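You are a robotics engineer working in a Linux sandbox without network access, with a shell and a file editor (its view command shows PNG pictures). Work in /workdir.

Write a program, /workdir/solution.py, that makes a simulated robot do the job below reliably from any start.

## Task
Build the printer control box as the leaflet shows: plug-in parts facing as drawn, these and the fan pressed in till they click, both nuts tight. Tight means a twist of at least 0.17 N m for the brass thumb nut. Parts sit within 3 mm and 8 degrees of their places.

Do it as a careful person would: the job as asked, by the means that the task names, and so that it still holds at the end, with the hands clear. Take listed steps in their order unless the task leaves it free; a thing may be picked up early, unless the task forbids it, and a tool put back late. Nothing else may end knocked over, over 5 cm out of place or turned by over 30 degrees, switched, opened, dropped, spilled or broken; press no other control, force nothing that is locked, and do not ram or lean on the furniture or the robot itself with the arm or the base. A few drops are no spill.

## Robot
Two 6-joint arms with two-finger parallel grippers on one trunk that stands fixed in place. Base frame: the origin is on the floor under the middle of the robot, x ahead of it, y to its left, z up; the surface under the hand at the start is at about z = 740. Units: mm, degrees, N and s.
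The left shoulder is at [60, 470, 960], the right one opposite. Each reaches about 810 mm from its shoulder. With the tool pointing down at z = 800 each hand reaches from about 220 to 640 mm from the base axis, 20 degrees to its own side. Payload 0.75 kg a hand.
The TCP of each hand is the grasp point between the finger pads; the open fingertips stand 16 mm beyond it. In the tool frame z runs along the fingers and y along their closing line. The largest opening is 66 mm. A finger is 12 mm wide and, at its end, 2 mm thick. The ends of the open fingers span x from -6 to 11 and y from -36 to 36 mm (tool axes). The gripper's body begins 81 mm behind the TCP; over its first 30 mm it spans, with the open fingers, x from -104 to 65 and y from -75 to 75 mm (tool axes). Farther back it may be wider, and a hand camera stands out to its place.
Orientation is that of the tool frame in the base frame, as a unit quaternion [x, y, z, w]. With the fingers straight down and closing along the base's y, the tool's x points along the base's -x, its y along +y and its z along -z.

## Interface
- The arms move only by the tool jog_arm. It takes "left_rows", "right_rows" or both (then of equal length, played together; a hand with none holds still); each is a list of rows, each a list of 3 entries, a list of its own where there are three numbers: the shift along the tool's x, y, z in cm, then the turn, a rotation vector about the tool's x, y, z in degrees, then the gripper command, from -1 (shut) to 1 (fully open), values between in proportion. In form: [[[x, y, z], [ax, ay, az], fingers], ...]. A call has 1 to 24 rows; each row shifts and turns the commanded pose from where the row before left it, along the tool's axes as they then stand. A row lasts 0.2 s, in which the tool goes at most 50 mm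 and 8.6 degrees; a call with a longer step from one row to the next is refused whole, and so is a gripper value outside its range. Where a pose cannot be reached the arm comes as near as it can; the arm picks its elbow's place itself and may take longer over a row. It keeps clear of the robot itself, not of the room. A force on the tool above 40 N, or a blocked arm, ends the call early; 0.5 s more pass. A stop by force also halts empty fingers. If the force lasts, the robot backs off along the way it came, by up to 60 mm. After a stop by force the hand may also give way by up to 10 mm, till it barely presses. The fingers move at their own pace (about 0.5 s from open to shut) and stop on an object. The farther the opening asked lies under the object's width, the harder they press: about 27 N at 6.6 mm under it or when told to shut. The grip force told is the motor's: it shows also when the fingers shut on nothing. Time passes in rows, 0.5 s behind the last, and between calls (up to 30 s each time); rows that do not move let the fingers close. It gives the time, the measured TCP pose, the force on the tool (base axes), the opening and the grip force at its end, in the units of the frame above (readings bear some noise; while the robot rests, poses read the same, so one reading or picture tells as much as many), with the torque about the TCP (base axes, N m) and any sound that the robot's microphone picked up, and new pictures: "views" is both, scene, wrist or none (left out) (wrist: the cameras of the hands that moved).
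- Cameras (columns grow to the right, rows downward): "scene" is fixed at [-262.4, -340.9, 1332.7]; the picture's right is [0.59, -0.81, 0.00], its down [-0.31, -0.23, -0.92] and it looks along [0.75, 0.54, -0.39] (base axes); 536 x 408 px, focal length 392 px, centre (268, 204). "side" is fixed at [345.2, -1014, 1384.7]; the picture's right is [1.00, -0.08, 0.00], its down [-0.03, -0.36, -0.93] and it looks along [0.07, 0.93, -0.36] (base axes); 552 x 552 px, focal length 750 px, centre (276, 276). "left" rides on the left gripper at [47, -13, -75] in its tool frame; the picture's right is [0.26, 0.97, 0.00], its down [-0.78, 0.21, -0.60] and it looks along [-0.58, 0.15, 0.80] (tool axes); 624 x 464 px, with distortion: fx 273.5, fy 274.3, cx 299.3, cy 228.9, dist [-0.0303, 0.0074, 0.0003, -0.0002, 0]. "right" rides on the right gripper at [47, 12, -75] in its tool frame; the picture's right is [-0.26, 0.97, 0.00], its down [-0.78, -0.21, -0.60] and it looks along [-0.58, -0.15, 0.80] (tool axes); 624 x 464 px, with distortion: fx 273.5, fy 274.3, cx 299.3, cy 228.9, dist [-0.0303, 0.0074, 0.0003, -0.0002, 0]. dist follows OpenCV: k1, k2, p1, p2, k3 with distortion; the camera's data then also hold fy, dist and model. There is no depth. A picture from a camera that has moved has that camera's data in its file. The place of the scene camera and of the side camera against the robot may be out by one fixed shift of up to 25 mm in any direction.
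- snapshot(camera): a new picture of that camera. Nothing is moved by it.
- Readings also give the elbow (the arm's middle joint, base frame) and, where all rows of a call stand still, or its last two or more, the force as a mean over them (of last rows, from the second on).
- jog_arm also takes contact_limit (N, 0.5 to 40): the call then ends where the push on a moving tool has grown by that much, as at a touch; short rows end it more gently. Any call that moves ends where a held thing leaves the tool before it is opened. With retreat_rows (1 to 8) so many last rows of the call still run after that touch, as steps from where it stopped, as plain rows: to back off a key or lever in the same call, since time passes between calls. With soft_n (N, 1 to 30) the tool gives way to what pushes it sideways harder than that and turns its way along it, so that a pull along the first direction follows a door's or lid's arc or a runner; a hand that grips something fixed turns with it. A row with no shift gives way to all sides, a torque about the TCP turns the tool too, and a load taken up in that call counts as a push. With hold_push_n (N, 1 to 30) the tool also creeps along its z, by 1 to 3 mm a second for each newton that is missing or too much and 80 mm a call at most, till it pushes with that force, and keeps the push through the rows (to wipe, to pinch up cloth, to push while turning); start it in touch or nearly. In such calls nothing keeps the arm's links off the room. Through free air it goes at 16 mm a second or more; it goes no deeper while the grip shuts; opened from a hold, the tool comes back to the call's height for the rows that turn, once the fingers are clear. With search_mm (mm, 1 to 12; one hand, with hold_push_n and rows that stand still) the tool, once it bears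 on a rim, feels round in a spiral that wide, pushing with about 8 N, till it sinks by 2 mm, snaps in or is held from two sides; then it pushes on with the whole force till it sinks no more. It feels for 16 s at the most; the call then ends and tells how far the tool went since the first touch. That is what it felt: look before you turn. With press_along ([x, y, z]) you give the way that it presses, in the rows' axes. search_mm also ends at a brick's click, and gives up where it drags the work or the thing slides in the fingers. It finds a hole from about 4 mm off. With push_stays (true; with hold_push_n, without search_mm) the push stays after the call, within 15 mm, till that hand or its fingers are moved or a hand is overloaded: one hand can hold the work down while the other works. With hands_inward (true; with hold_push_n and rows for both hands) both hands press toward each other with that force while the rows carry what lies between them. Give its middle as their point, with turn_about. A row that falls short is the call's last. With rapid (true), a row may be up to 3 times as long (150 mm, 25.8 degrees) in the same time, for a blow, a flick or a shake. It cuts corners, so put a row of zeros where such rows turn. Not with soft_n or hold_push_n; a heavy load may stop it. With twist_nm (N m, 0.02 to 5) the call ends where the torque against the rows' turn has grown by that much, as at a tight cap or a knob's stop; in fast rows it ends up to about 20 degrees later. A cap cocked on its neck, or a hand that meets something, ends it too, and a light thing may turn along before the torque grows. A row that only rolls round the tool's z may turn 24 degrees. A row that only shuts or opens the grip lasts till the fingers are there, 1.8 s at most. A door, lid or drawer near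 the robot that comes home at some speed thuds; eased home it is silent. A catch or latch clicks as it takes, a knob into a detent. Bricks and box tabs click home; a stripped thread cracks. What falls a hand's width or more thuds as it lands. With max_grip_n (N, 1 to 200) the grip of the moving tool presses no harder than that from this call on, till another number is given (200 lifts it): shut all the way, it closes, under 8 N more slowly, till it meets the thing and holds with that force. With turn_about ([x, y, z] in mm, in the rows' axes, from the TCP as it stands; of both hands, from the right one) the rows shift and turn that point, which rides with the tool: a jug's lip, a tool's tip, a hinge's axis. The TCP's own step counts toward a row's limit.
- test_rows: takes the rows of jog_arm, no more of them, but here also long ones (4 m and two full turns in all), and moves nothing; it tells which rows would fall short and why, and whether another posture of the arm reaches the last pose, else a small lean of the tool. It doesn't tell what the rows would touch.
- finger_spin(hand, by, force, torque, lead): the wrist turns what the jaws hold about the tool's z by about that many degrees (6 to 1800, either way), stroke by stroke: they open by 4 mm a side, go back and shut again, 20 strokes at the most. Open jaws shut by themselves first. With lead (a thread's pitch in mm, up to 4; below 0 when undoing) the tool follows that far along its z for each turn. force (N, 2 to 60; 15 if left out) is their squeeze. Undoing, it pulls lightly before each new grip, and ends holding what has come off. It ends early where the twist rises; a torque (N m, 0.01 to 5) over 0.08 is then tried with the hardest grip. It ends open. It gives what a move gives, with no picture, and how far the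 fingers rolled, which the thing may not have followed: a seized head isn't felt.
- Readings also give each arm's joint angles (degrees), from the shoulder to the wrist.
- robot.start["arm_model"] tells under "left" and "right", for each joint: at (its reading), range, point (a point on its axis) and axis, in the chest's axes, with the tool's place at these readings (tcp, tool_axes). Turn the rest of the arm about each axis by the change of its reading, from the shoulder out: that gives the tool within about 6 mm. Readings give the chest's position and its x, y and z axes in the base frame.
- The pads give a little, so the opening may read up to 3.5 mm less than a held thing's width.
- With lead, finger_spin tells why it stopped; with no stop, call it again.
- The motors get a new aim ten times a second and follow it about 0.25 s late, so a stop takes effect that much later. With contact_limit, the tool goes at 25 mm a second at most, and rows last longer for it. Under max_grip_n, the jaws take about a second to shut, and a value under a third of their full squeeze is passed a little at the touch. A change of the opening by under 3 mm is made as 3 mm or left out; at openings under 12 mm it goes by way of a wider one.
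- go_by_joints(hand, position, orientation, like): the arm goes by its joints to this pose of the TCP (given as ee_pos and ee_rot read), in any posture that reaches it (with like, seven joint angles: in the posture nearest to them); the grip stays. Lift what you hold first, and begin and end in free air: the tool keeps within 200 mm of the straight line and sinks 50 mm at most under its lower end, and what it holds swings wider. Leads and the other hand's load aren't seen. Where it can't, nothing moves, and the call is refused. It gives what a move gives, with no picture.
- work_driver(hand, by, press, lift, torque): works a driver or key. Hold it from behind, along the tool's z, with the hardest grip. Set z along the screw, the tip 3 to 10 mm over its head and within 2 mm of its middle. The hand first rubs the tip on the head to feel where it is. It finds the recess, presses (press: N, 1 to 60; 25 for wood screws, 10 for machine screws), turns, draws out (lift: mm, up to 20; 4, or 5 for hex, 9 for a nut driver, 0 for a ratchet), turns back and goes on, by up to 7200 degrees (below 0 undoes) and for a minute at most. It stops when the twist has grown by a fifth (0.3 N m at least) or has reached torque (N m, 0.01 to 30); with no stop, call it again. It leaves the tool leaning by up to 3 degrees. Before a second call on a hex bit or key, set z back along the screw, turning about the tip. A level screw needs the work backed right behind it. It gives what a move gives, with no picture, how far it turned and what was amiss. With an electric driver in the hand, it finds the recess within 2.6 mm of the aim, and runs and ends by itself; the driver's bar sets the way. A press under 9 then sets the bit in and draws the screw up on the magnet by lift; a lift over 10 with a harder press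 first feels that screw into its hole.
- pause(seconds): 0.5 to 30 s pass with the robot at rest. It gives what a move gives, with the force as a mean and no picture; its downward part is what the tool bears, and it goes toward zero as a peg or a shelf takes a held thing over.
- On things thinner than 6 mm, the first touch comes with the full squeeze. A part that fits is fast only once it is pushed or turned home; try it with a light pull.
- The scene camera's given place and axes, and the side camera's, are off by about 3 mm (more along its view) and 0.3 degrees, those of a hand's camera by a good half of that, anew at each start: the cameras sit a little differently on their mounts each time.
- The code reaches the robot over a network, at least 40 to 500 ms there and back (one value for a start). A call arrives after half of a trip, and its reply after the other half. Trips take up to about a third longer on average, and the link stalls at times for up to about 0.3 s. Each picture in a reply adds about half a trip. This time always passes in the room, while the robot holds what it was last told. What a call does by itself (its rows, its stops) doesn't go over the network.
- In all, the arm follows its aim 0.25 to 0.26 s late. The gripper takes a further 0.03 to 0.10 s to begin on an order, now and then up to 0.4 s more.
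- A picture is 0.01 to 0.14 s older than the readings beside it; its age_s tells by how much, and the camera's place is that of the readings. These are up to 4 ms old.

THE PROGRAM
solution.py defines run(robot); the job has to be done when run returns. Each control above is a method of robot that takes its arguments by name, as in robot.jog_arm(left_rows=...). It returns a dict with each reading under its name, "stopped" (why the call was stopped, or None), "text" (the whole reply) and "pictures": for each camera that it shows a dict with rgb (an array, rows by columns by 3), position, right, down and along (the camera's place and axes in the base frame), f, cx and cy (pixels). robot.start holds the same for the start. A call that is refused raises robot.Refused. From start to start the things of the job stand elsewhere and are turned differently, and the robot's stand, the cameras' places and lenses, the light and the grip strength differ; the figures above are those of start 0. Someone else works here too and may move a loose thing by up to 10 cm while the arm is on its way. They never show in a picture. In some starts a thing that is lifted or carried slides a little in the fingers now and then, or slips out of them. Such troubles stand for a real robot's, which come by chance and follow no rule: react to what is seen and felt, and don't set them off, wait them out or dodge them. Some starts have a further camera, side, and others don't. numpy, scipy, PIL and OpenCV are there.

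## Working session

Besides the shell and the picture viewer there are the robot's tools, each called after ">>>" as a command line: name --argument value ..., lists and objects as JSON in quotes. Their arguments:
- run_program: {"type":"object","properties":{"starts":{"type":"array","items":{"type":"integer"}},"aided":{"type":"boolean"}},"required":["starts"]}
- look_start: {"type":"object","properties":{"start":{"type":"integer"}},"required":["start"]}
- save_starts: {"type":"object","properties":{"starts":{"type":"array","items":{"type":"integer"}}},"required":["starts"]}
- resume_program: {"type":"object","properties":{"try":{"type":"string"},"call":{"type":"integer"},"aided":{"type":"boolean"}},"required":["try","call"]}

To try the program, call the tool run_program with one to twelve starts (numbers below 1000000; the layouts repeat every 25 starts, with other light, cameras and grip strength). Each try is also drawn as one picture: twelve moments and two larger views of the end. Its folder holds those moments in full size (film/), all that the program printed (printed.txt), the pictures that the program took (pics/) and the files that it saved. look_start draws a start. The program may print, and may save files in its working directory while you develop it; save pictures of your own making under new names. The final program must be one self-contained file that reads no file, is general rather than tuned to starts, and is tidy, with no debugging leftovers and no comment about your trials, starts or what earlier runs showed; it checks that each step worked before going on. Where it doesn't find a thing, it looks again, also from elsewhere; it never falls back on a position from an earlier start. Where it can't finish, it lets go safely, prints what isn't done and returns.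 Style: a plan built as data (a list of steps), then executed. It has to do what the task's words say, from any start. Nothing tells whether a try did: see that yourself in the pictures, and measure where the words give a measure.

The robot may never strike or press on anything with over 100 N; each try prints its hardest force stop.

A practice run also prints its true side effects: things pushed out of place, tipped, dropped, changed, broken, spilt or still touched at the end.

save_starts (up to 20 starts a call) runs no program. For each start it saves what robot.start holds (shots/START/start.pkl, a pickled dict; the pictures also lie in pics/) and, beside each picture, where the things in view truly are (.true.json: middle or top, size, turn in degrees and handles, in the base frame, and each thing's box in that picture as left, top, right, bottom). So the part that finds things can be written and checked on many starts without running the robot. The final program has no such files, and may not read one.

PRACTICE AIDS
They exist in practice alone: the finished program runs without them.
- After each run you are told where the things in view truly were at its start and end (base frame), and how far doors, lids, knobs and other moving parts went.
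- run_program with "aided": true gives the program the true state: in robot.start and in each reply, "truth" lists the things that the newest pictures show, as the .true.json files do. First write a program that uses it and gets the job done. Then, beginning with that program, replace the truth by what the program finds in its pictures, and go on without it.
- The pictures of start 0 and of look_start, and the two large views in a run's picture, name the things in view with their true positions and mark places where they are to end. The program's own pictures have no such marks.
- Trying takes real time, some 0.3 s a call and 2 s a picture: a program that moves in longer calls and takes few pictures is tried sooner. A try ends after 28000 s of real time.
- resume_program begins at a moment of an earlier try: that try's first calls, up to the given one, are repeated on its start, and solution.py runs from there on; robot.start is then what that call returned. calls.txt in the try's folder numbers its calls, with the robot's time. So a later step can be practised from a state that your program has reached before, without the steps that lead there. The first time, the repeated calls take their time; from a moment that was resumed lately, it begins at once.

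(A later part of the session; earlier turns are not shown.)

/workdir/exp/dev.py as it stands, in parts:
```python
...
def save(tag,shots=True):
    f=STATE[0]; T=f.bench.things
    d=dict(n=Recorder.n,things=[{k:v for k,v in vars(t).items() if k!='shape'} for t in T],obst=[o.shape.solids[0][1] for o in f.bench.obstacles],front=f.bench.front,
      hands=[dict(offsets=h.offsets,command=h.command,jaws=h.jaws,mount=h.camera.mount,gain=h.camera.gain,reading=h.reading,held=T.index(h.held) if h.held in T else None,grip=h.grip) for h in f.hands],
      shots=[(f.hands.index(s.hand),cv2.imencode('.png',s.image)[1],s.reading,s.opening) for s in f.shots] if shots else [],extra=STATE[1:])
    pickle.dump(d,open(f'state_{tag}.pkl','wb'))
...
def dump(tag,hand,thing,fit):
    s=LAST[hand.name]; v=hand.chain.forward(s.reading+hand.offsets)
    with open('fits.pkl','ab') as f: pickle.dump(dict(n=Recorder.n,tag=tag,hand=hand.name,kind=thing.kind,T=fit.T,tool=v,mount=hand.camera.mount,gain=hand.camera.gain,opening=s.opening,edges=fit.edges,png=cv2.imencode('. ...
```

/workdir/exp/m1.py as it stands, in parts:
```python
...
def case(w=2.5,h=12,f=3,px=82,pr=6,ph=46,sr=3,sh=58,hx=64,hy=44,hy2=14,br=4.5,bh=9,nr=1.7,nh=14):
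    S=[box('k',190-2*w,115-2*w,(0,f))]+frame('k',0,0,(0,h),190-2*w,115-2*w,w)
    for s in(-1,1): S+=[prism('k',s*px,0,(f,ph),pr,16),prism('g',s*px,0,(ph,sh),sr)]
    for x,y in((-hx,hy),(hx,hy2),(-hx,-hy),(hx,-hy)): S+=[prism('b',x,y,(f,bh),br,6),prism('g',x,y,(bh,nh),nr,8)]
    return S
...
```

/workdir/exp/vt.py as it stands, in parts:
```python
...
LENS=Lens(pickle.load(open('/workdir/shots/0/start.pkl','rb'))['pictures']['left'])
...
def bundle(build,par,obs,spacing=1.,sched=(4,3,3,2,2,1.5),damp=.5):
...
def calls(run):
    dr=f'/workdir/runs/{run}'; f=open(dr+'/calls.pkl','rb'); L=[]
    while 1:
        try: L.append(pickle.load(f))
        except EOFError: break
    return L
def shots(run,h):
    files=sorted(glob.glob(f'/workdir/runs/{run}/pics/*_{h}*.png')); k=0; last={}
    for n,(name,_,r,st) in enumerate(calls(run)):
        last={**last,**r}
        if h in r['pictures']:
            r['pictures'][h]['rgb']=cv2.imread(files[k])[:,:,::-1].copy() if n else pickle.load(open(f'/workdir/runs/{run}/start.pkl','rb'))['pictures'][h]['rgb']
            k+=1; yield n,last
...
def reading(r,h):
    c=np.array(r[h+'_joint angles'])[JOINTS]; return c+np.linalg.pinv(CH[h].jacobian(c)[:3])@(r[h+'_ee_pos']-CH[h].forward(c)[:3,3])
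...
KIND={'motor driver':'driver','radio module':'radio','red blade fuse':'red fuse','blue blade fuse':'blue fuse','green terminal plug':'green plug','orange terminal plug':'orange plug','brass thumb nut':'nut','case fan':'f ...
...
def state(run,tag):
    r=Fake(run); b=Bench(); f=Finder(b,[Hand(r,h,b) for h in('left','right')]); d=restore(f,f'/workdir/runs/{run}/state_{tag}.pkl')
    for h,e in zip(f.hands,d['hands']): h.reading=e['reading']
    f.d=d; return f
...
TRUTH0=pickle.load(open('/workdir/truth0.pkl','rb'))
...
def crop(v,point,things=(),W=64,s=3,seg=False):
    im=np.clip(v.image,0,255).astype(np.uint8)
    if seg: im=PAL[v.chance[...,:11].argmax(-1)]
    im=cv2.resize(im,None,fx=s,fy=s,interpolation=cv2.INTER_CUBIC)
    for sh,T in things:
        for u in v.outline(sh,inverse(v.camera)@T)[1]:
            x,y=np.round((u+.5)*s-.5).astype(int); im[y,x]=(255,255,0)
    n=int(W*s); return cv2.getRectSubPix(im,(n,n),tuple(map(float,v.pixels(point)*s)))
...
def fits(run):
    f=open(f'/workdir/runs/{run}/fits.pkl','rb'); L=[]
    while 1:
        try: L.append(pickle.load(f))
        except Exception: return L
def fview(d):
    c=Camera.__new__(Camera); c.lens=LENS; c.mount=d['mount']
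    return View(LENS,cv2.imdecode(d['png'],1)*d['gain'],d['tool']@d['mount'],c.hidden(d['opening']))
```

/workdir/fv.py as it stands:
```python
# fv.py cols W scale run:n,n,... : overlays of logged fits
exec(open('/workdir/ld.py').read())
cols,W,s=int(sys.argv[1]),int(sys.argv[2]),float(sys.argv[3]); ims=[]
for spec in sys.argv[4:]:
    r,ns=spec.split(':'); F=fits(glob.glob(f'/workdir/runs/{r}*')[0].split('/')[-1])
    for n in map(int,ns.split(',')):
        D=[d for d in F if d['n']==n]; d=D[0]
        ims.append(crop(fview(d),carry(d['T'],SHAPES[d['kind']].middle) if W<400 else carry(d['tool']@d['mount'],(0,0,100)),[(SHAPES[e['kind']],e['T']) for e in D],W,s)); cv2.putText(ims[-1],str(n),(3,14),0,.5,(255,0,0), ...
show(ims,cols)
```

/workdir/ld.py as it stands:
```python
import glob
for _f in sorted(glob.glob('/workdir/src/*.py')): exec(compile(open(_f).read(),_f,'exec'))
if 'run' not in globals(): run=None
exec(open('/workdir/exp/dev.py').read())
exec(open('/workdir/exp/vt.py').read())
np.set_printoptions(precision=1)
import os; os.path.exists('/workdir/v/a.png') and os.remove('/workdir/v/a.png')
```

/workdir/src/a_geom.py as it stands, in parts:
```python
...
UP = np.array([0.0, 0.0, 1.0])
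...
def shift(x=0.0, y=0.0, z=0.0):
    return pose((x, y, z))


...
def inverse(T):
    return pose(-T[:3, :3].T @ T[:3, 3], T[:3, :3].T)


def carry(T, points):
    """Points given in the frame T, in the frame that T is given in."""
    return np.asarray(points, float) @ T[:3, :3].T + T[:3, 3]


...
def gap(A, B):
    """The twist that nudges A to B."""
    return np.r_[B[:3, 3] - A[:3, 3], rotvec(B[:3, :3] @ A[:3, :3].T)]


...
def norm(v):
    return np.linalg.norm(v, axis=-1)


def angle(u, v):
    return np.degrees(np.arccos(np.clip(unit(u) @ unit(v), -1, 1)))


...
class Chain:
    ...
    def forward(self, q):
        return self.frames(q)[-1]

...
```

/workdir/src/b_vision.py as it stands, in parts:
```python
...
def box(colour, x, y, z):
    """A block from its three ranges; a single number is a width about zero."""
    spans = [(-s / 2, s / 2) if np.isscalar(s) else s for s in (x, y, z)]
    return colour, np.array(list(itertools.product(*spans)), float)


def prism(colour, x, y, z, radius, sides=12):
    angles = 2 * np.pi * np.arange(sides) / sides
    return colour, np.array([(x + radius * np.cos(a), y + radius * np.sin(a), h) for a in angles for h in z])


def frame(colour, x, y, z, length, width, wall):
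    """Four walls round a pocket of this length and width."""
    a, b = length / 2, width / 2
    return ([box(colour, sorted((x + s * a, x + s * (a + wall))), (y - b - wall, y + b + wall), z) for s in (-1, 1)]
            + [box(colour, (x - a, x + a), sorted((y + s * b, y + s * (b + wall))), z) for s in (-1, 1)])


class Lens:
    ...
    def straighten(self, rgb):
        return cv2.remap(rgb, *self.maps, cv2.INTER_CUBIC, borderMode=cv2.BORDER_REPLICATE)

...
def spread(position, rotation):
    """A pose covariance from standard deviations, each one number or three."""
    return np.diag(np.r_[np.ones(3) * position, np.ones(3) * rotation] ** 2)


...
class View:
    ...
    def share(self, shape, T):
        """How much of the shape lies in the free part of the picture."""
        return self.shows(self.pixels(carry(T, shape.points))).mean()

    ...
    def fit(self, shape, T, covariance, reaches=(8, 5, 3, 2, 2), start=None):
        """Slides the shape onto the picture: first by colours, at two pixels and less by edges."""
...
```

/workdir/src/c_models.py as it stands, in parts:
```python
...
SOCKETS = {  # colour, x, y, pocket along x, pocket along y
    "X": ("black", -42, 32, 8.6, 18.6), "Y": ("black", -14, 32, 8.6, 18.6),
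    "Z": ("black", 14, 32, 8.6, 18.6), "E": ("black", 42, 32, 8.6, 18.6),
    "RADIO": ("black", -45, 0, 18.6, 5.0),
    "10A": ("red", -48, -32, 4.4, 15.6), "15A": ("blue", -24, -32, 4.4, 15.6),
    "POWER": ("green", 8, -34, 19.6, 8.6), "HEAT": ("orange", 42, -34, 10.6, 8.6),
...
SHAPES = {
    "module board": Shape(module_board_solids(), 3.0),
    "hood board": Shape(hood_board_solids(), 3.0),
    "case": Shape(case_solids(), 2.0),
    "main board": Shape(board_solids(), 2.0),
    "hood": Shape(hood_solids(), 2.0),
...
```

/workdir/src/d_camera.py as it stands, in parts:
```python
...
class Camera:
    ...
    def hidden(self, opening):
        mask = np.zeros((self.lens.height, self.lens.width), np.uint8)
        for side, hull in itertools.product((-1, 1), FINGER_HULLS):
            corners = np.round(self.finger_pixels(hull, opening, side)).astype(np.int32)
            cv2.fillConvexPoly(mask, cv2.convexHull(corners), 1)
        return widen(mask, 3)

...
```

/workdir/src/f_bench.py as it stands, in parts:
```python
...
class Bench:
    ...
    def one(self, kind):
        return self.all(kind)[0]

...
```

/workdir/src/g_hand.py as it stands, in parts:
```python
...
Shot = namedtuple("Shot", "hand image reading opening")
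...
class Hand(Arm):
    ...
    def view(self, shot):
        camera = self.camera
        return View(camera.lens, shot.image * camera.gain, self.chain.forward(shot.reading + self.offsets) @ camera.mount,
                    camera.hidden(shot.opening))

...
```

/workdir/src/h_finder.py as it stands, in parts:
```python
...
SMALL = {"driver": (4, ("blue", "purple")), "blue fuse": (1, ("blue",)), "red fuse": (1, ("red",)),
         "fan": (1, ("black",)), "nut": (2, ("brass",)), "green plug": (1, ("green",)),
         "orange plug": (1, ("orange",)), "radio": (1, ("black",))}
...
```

```bash
cd /workdir && export OMP_NUM_THREADS=1 OPENBLAS_NUM_THREADS=1 && sed -n 89,111p exp/vt.py; python3 - <<'E'
exec(open('/workdir/ld.py').read())
seen=set()
for s in range(12):
  for t in TRUTH0[s]:
    if t['name'] not in seen and not t.get('tilt'): seen.add(t['name']); print({k:v for k,v in t.items() if k not in('box','boxes')})
for d in fits('011_start5'):
    if d['kind'] in('main board','case'): print(d['n'],d['tag'],d['kind'],d['T'][:3,3],round(d['edges'],2))
E
ls runs/011_start5/pics | wc -l
```

```text
def bundle(build,par,obs,spacing=1.,sched=(4,3,3,2,2,1.5),damp=.5):
    # obs: list of [img,T,mask]
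    par=dict(par); names=list(par)
    for reach in sched:
        sh=Shape(build(**par),spacing); A,B,t=corner_map(sh)
        def pts(p): c=np.concatenate([c for _,c in build(**p)]); return c[A]*(1-t)+c[B]*t
        P0=pts(par); D=np.stack([(pts({**par,n:par[n]+.01})-P0)/.01 for n in names],-1)
        M=[]
        for o in obs:
            I,n=vis_edges(sh,o[1],o[2]); tg,w=seek(cv2.GaussianBlur(o[0].astype(np.float32),(0,0),.5),LENS.project(carry(o[1],P0[I])),n,reach); M.append((I,n,tg,w))
        x=np.zeros(len(names))
        for it in range(4):
            N=len(names)+6*len(obs); H=np.eye(N)*.05; g=np.zeros(N); H[:len(x),:len(x)]+=np.eye(len(x))*damp; R=[]
            for k,(o,(I,n,tg,w)) in enumerate(zip(obs,M)):
                P=carry(o[1],P0[I]+D[I]@x); r=np.sum((tg-LENS.project(P))*n,1); J=jac(P,n,o[1][:3,3])
                J=np.c_[np.einsum('mi,mip->mp',J[:,:3]@o[1][:3,:3],D[I]),J]; ww=w/(1+(r/(reach/(2+it)))**2)
                ix=np.r_[np.arange(len(x)),len(x)+6*k+np.arange(6)]; H[np.ix_(ix,ix)]+=J.T@(J*ww[:,None]); g[ix]+=J.T@(ww*r); R.append(np.abs(r[w>.3]))
            s=np.linalg.solve(H,g); x+=s[:len(x)]
            for k,o in enumerate(obs): o[1]=nudge(o[1],s[len(x)+6*k:][:6])
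        par={n:par[n]+v for n,v in zip(names,x)}
    sd=np.sqrt(np.diag(np.linalg.inv(H)))[:len(x)]
    print('res',np.round([np.median(r) for r in R],2)); print(' '.join(f'{n}={v:.2f}'+('?' if e>.3 else '') for (n,v),e in zip(par.items(),sd)))
    return par,Shape(build(**par),spacing)
{'name': 'main board', 'centre': [474.0, 407.0, 767.0], 'size': [140.0, 100.0, 22.0], 'yaw': -100.0, 'tilt': 0, 'foot_top_z': [756.0, 778.0]}
{'name': 'case hood', 'centre': [473.0, -165.0, 769.0], 'size': [190.0, 115.0, 42.0], 'yaw': -109.0, 'tilt': 0, 'foot_top_z': [748.0, 790.0]}
{'name': 'radio module', 'centre': [357.0, 324.0, 762.0], 'size': [21.0, 6.0, 28.0], 'yaw': -100.0, 'tilt': 0, 'foot_top_z': [748.0, 776.0]}
{'name': 'case fan', 'centre': [362.0, -82.0, 758.0], 'size': [40.0, 40.0, 20.0], 'yaw': -95.0, 'tilt': 0, 'foot_top_z': [748.0, 768.0]}
{'name': 'brass thumb nut', 'centre': [357.0, -137.0, 755.0], 'size': [24.0, 24.0, 14.0], 'yaw': -95.0, 'tilt': 0, 'foot_top_z': [748.0, 762.0]}
{'name': 'hood board', 'centre': [428.0, -85.0, 747.0], 'size': [250.0, 200.0, 14.0], 'yaw': -95.0, 'tilt': 0, 'foot_top_z': [740.0, 754.0]}
{'name': 'control case', 'centre': [458.0, 160.0, 769.0], 'size': [190.0, 115.0, 58.0], 'yaw': -90.0, 'tilt': 0, 'foot_top_z': [740.0, 798.0]}
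{'name': 'module board', 'centre': [435.0, 414.0, 748.0], 'size': [250.0, 200.0, 16.0], 'yaw': -100.0, 'tilt': 0, 'foot_top_z': [740.0, 756.0]}
{'name': 'green terminal plug', 'centre': [423.0, -99.0, 758.0], 'size': [21.0, 12.0, 21.0], 'yaw': -89.0, 'tilt': 0, 'foot_top_z': [748.0, 769.0]}
{'name': 'yellow t-shirt', 'centre': [779.0, 576.0, 775.0], 'corners': [[693.0, 525.0, 799.0], [777.0, 479.0, 771.0], [902.0, 594.0, 745.0], [809.0, 691.0, 743.0]], 'top_z': 843.0, 'own_corners': [[719.0, 552.0, 741.0], [770.0, 599.0, 741.0], [885.0, 565.0, 741.0], [804.0, 537.0, 741.0]], 'lies_open': 0.17, 'neck': [795.0, 555.0, 817.0]}
{'name': 'control box leaflet', 'centre': [756.0, 8.0, 873.0], 'size': [420.0, 193.0, 265.0], 'yaw': -87.0, 'tilt': 0, 'foot_top_z': [740.0, 1005.0]}
{'name': 'blue shorts', 'centre': [789.0, -472.0, 772.0], 'corners': [[695.0, -415.0, 755.0], [669.0, -571.0, 750.0], [914.0, -561.0, 757.0], [941.0, -404.0, 783.0]], 'top_z': 835.0, 'own_corners': [[749.0, -520.0, 741.0], [859.0, -501.0, 741.0], [876.0, -523.0, 766.0], [746.0, -563.0, 745.0]], 'lies_open': 0.19, 'neck': [874.0, -480.0, 785.0]}
{'name': 'motor driver', 'centre': [386.0, 406.0, 758.0], 'size': [15.0, 21.0, 21.0], 'yaw': -81.0, 'tilt': 0, 'foot_top_z': [748.0, 769.0]}
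4 see case [561.1  58.3 740. ] 0.87
10 see case [561.1  58.7 739.6] 0.88
25 see main board [601.9 309.6 757.1] 0.68
31 see main board [601.6 309.6 756.9] 0.62
38 hand main board [603.  310.7 777.5] 0.58
41 hand main board [396.8  63.3 782.1] 0.56
41 box case [396.3  63.2 740. ] 0.59
46 hand main board [397.5  62.6 763.3] 0.57
46 box case [396.7  62.7 740.3] 0.76
51 hand main board [396.5  62.7 762.4] 0.53
51 box case [396.5  62.4 740.5] 0.82
54 hand main board [397.4  62.6 752.6] 0.47
54 box case [397.   62.8 740.2] 0.88
2136 box main board [397.5  63.2 752.2] 0.67
2141 box main board [397.7  62.6 752.3] 0.61
2146 box main board [395.5  63.6 752.3] 0.57
2151 box main board [394.8  62.6 752.2] 0.61
2156 box main board [393.5  62.4 752.2] 0.62
2159 box main board [393.6  62.2 752. ] 0.59
2162 box main board [390.7  63.3 752.2] 0.6
964
```

```bash
cd /workdir && export OMP_NUM_THREADS=1 OPENBLAS_NUM_THREADS=1 && python3 - <<'E'
exec(open('/workdir/ld.py').read())
L=calls('011_start5')
for n in (41,46,54,2126,2133,2136,2141,2146,2156,2159,2162):
    print(n,[(t['name'][:6],t['centre'],t['foot_top_z']) for t in L[n][2]['truth'] if t['name'] in('main board','radio module','control case')][:3])
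for d in fits('011_start5'):
    if d['kind']=='radio': print(d['n'],carry(d['T'],SHAPES['radio'].middle),d['T'][2,3].round(1),angle(d['T'][:3,2],UP).round())
E
python3 fv.py 2 460 1.6 011:54,2136
```

```text
41 [('main b', [394.0, 65.0, 793.0], [781.0, 804.0]), ('contro', [394.0, 64.0, 769.0], [740.0, 798.0])]
46 [('main b', [394.0, 64.0, 774.0], [761.0, 786.0]), ('contro', [394.0, 64.0, 769.0], [740.0, 798.0])]
54 [('main b', [394.0, 64.0, 763.0], [752.0, 774.0]), ('contro', [394.0, 64.0, 769.0], [740.0, 798.0])]
2126 [('main b', [394.0, 64.0, 763.0], [752.0, 774.0]), ('radio ', [467.0, 213.0, 762.0], [748.0, 776.0]), ('contro', [394.0, 64.0, 769.0], [740.0, 798.0])]
2133 [('main b', [394.0, 64.0, 763.0], [752.0, 774.0]), ('radio ', [467.0, 211.0, 779.0], [765.0, 793.0]), ('contro', [394.0, 64.0, 769.0], [740.0, 798.0])]
2136 [('main b', [394.0, 64.0, 763.0], [752.0, 774.0]), ('radio ', [392.0, 109.0, 789.0], [775.0, 803.0]), ('contro', [394.0, 64.0, 769.0], [740.0, 798.0])]
2141 [('main b', [394.0, 63.0, 763.0], [752.0, 774.0]), ('radio ', [394.0, 108.0, 774.0], [760.0, 788.0]), ('contro', [394.0, 64.0, 769.0], [740.0, 798.0])]
2146 [('main b', [392.0, 64.0, 763.0], [752.0, 774.0]), ('radio ', [393.0, 110.0, 775.0], [760.0, 789.0]), ('contro', [393.0, 64.0, 769.0], [740.0, 798.0])]
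2156 [('main b', [390.0, 63.0, 763.0], [752.0, 774.0]), ('radio ', [390.0, 109.0, 776.0], [761.0, 791.0]), ('contro', [391.0, 64.0, 769.0], [740.0, 798.0])]
2159 [('main b', [390.0, 63.0, 763.0], [752.0, 774.0]), ('radio ', [388.0, 105.0, 776.0], [761.0, 791.0]), ('contro', [391.0, 64.0, 769.0], [740.0, 798.0])]
2162 [('main b', [387.0, 64.0, 763.0], [752.0, 774.0]), ('radio ', [389.0, 105.0, 774.0], [759.0, 789.0]), ('contro', [388.0, 65.0, 769.0], [740.0, 798.0])]
2120 [473.  213.  763.3] 749.4 5.0
2126 [473.6 212.7 763.8] 749.9 5.0
2133 [472.1 210.  780. ] 766.0 4.0
2136 [397.  108.4 788.9] 775.0 5.0
2141 [400.4 107.6 772.9] 759.1 7.0
2146 [398.1 109.7 771.1] 757.1 3.0
2151 [396.9 109.9 771.6] 757.6 3.0
2156 [395.5 110.2 771.9] 757.9 2.0
2159 [394.2 106.1 770.7] 756.9 8.0
2162 [391.9 106.  766.2] 752.2 7.0
```

View /workdir/v/a.png

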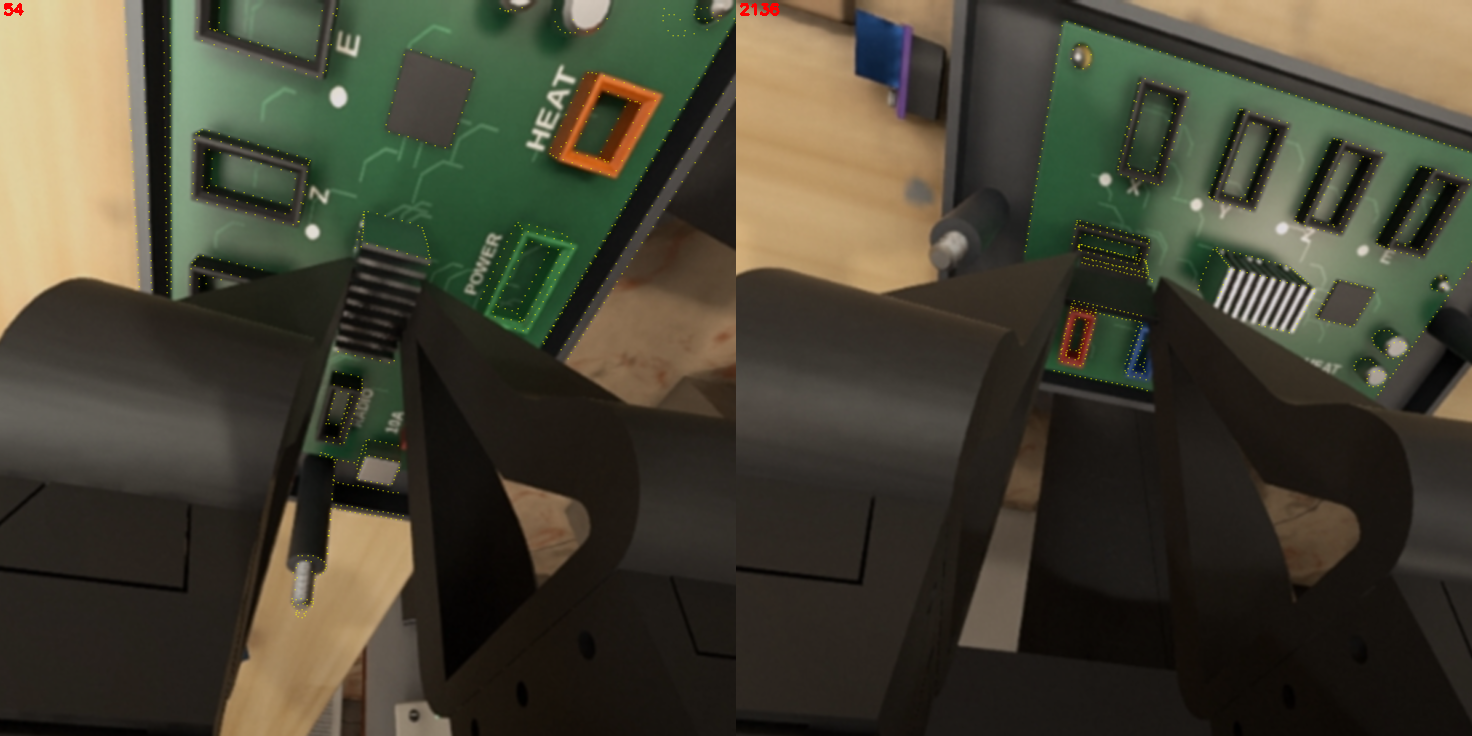

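```bash
cd /workdir && export OMP_NUM_THREADS=1 OPENBLAS_NUM_THREADS=1 && cat > exp/m18.py <<'E'
exec(open('/workdir/ld.py').read())
S={}
for s in range(12):
  for t in TRUTH0[s]:
    if t['name'] in KIND and KIND[t['name']] in SMALL: S.setdefault(KIND[t['name']],set()).add((t['tilt'],tuple(int(v) for v in t['size']),int(t['foot_top_z'][1]-t['foot_top_z'][0])))
for k,v in S.items(): print(k,{x[1] for x in v if x[0] in(0,90,180)},sorted({(x[0],x[2]) for x in v}))
f=state('011_start5',8); case=f.bench.one('case'); obs=[]; seen=[]
for h in f.hands:
  for n,r in shots('011_start5',h.name):
    if 60<n<2137:
        q=reading(r,h.name); cam=h.chain.forward(q+h.offsets)@h.camera.mount
        if any(norm(gap(cam,c))<50 for c in seen) or norm(cam[:3,3]-case.middle)>330: continue
        v=h.view(Shot(h,LENS.straighten(r['pictures'][h.name]['rgb']),q,r[h.name+'_opening']))
        if v.share(case.shape,case.T)>.6:
            seen.append(cam); fit=v.fit(SHAPES['main board'],case.T@shift(z=12.5),spread(5,2),(12,8,5,3,2,2))
            if fit.edges>.5: obs.append([np.clip(v.image,0,255).astype(np.uint8),inverse(cam)@fit.T@shift(z=-13.6),v.hidden]); print(n,end=' ')
pickle.dump(obs,open('obs.pkl','wb'))
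E
python3 exp/m18.py; sed -n 16,29p exp/vt.py
```

```text
driver {(15, 21, 21)} [(0, 21), (56, 25), (66, 23), (79, 25), (94, 17), (94, 23), (95, 17), (95, 18), (96, 17), (96, 26), (97, 18), (98, 18), (99, 19), (99, 27), (111, 30), (123, 29), (180, 21)]
red fuse {(5, 19, 19)} [(90, 5), (117, 13)]
blue fuse {(5, 19, 19)} [(90, 5), (115, 21)]
green plug {(21, 12, 21)} [(0, 21), (76, 24), (90, 12), (93, 21)]
orange plug {(12, 12, 21)} [(90, 12), (115, 20)]
radio {(21, 6, 28)} [(0, 28)]
fan {(40, 40, 20)} [(0, 20), (14, 31), (14, 33), (17, 31), (19, 33)]
nut {(24, 24, 14)} [(0, 14), (4, 16), (15, 20), (40, 30), (49, 31), (90, 29)]
def vis_edges(shape,T,mask=None):
    near,faces=LENS.render(shape,T)
    P=carry(T,shape.points); uv=LENS.project(P)
    N=shape.normals@T[:3,:3].T; fr=np.sum(N*carry(T,shape.anchors),1)<0
    ok=fr[shape.sides].any(1)&(uv>3).all(1)&(uv<[620,460]).all(1)
    t=LENS.project(P+0.1*shape.tangents@T[:3,:3].T)-uv; n=unit(t[:,::-1]*[1,-1])
    both=uv[:,None]+n[:,None]*np.array([-1.2,1.2])[:,None]
    nn=samp(near,both,cv2.INTER_NEAREST); ff=samp(faces,both,cv2.INTER_NEAREST)
    ok&=nn.min(1)<1/(P[:,2]-1.0)
    ok&=(ff[:,:,None]==shape.sides[:,None]).any((1,2))
    same=(ff>=0).all(1)&(shape.colours[ff[:,0]]==shape.colours[ff[:,1]])&(np.sum(shape.normals[ff[:,0]]*shape.normals[ff[:,1]],1)>.8)
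    ok&=~same
    if mask is not None: ok&=samp(mask,uv[None],cv2.INTER_NEAREST)[0]==0
    return np.flatnonzero(ok),n[ok]Traceback (most recent call last):
  File "/workdir/exp/m18.py", line 9, in <module>
    for n,r in shots('011_start5',h.name):
               ~~~~~^^^^^^^^^^^^^^^^^^^^^
  File "<string>", line 130, in shots
IndexError: list index out of range
```

```bash
cd /workdir && export OMP_NUM_THREADS=1 OPENBLAS_NUM_THREADS=1 && ls runs/011_start5/pics | sort -n | sed -n '1,4p;$p' | tr '\n' ' '; cat > exp/m18.py <<'E'
exec(open('/workdir/ld.py').read())
f=state('011_start5',8); case=f.bench.one('case'); obs=[]; seen=[]
for d in fits('011_start5'):
    if 60<d['n']<2142:
        cam=d['tool']@d['mount']
        if any(norm(gap(cam,c))<18 for c in seen) or norm(cam[:3,3]-case.middle)>300: continue
        v=fview(d); seen.append(cam)
        if v.share(case.shape,case.T)>.35:
            fit=v.fit(SHAPES['main board'],case.T@shift(z=12.5),spread(5,2),(12,8,5,3,2,2))
            if fit.edges>.45: obs.append([np.clip(v.image,0,255).astype(np.uint8),inverse(cam)@fit.T@shift(z=-13.6),v.hidden.astype(np.uint8)]); print(d['n'],end=' ')
def build(wall,post,stud,px,pr,sh,L,W):
    s=[box("black",2*L-6,2*W-6,(0,4))]+frame("black",0,0,(0,wall),2*L-6,2*W-6,3)
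    for x in(-px,px): s+=[prism("black",x,0,(4,post),pr),prism("grey",x,0,(post,stud),3)]
    s+=[box("circuit",140,100,(12,13.6))]
    for c,x,y,l,w in SOCKETS.values(): s+=frame(c,x,y,(13.6,13.6+sh),l,w,2)
    return s
for w in(14,16): bundle(build,dict(wall=w,post=30+w,stud=41+w,px=83,pr=6,sh=6,L=95,W=57.5),copy.deepcopy(obs))
E
python3 exp/m18.py
```

```text
231_left.json 231_left.png 235_left.json 235_left.png 2431_left.png 2136 2141 res [0.3 0.4]
wall=14.03 post=45.07 stud=55.58 px=83.21 pr=6.18 sh=6.39 L=95.96 W=57.37
res [0.3 0.4]
wall=14.05 post=45.09 stud=56.59 px=83.21 pr=6.19 sh=6.38 L=95.95 W=57.37
```

```bash
cd /workdir && grep " grip " runs/011_start5/log.txt | awk '{print $3,$4}' | sort | uniq -c | sort -k2 | tr '\n' ';'; echo; grep "TROUBLE" runs/011_start5/log.txt | cut -d' ' -f2- | sort | uniq -c; grep '!!' runs/011_start5/log.txt | cut -d' ' -f2- | cut -c1-150 | sort | uniq -c | sort -rn | head -8; grep " way " runs/011_start5/log.txt | head -8 | cut -c1-230; export OMP_NUM_THREADS=1; python3 fv.py 4 150 2.5 011:60,64,69,72,82,94,101,106 2>&1 | tail -1; grep -E "^#(6[0-9]|7[0-9]|8[0-2]) " runs/011_start5/log.txt | cut -c1-120
```

```text
      1 14 13.10;     48 15.00 13.90;      3 15.00 14.10;      1 20.60 20.10;      1 3 2.70;
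     10 TROUBLE the driver could not be turned the right way up
      2 TROUBLE the driver was not where it had been
      1 !! ['the left tool went since the first touch: [1.8, 1.1, -4.8]']
#1 way case 0.99 [('left', 14, 14, [394, 58, 740], 0)] 2
#22 way main board 0.00 [('left', 0, 0, [397, 63, 751], 0)] 2
#57 way driver 9.15 [('left', 13, 22, [388, 330, 750], 90), ('left', 45, 45, [388, 320, 739], 0), ('left', 0, 0, [428, 105, 751], 0)] 14
#94 way driver 7.94 [('left', 19, 14, [388, 330, 750], 90), ('left', 45, 45, [388, 320, 739], 0), ('left', 0, 0, [428, 105, 751], 0)] 8
#132 way driver 7.94 [('left', 19, 14, [378, 314, 750], 90), ('left', 44, 45, [388, 320, 739], 0), ('left', 0, 0, [428, 105, 751], 0)] 8
#170 way driver 7.94 [('left', 18, 14, [378, 314, 750], 90), ('left', 44, 45, [388, 320, 739], 0), ('left', 0, 0, [428, 105, 751], 0)] 8
#208 way driver 7.94 [('left', 18, 14, [388, 330, 750], 90), ('left', 45, 45, [388, 320, 739], 0), ('left', 0, 0, [428, 105, 751], 0)] 8
#249 TROUBLE the driver could not be turned the right way up
IndexError: list index out of range
#60 see driver 0.85 0.77 [0.2 -0.1 3.2 3.1 0.4 2. ]
#62 at 10 [0. -1. -0.1 0.1 -0.3 0.1]
#64 see driver 0.74 0.76 [0.2 0.6 -0.1 1.2 -2.2 1.8]
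#65 at 0 [0. 0.2 0. 0. -0.2 -0.2]
#66 grip 15.00 14.10
#69 in hand 0.79 0.62 [0.2 -0.1 -0.1 -0.1 1.5 -0.1] 14.10
#72 in hand 0.88 0.70 [-0. 0. -0.6 -0.9 -2.1 0.1] 14.10
#76 down 0 [0.4 -0.9 0.1 -0.1 -0.1 0. ] [-4.9, 2.5, 7.2]
#77 down 1.50 [-0.1 -0.6 0.1 -0. -0. -0.1] [-4.6, 2.2, 8.6]
#78 down 3 [-0.4 -0. -0. 0. 0.1 0. ] [-6.7, 3.9, 11.9]
#82 see driver 0.40 0.28 [0.2 -2.1 -1.4 4.5 -0.5 0.3]
```

```bash
cd /workdir && python3 -c "
from PIL import Image
im=Image.open('runs/011_start5/film.png'); print(im.size); w,h=im.size; im.crop((0,int(h*.55),w,h)).save('v/a.png')"
```

```text
(1280, 1000)
```

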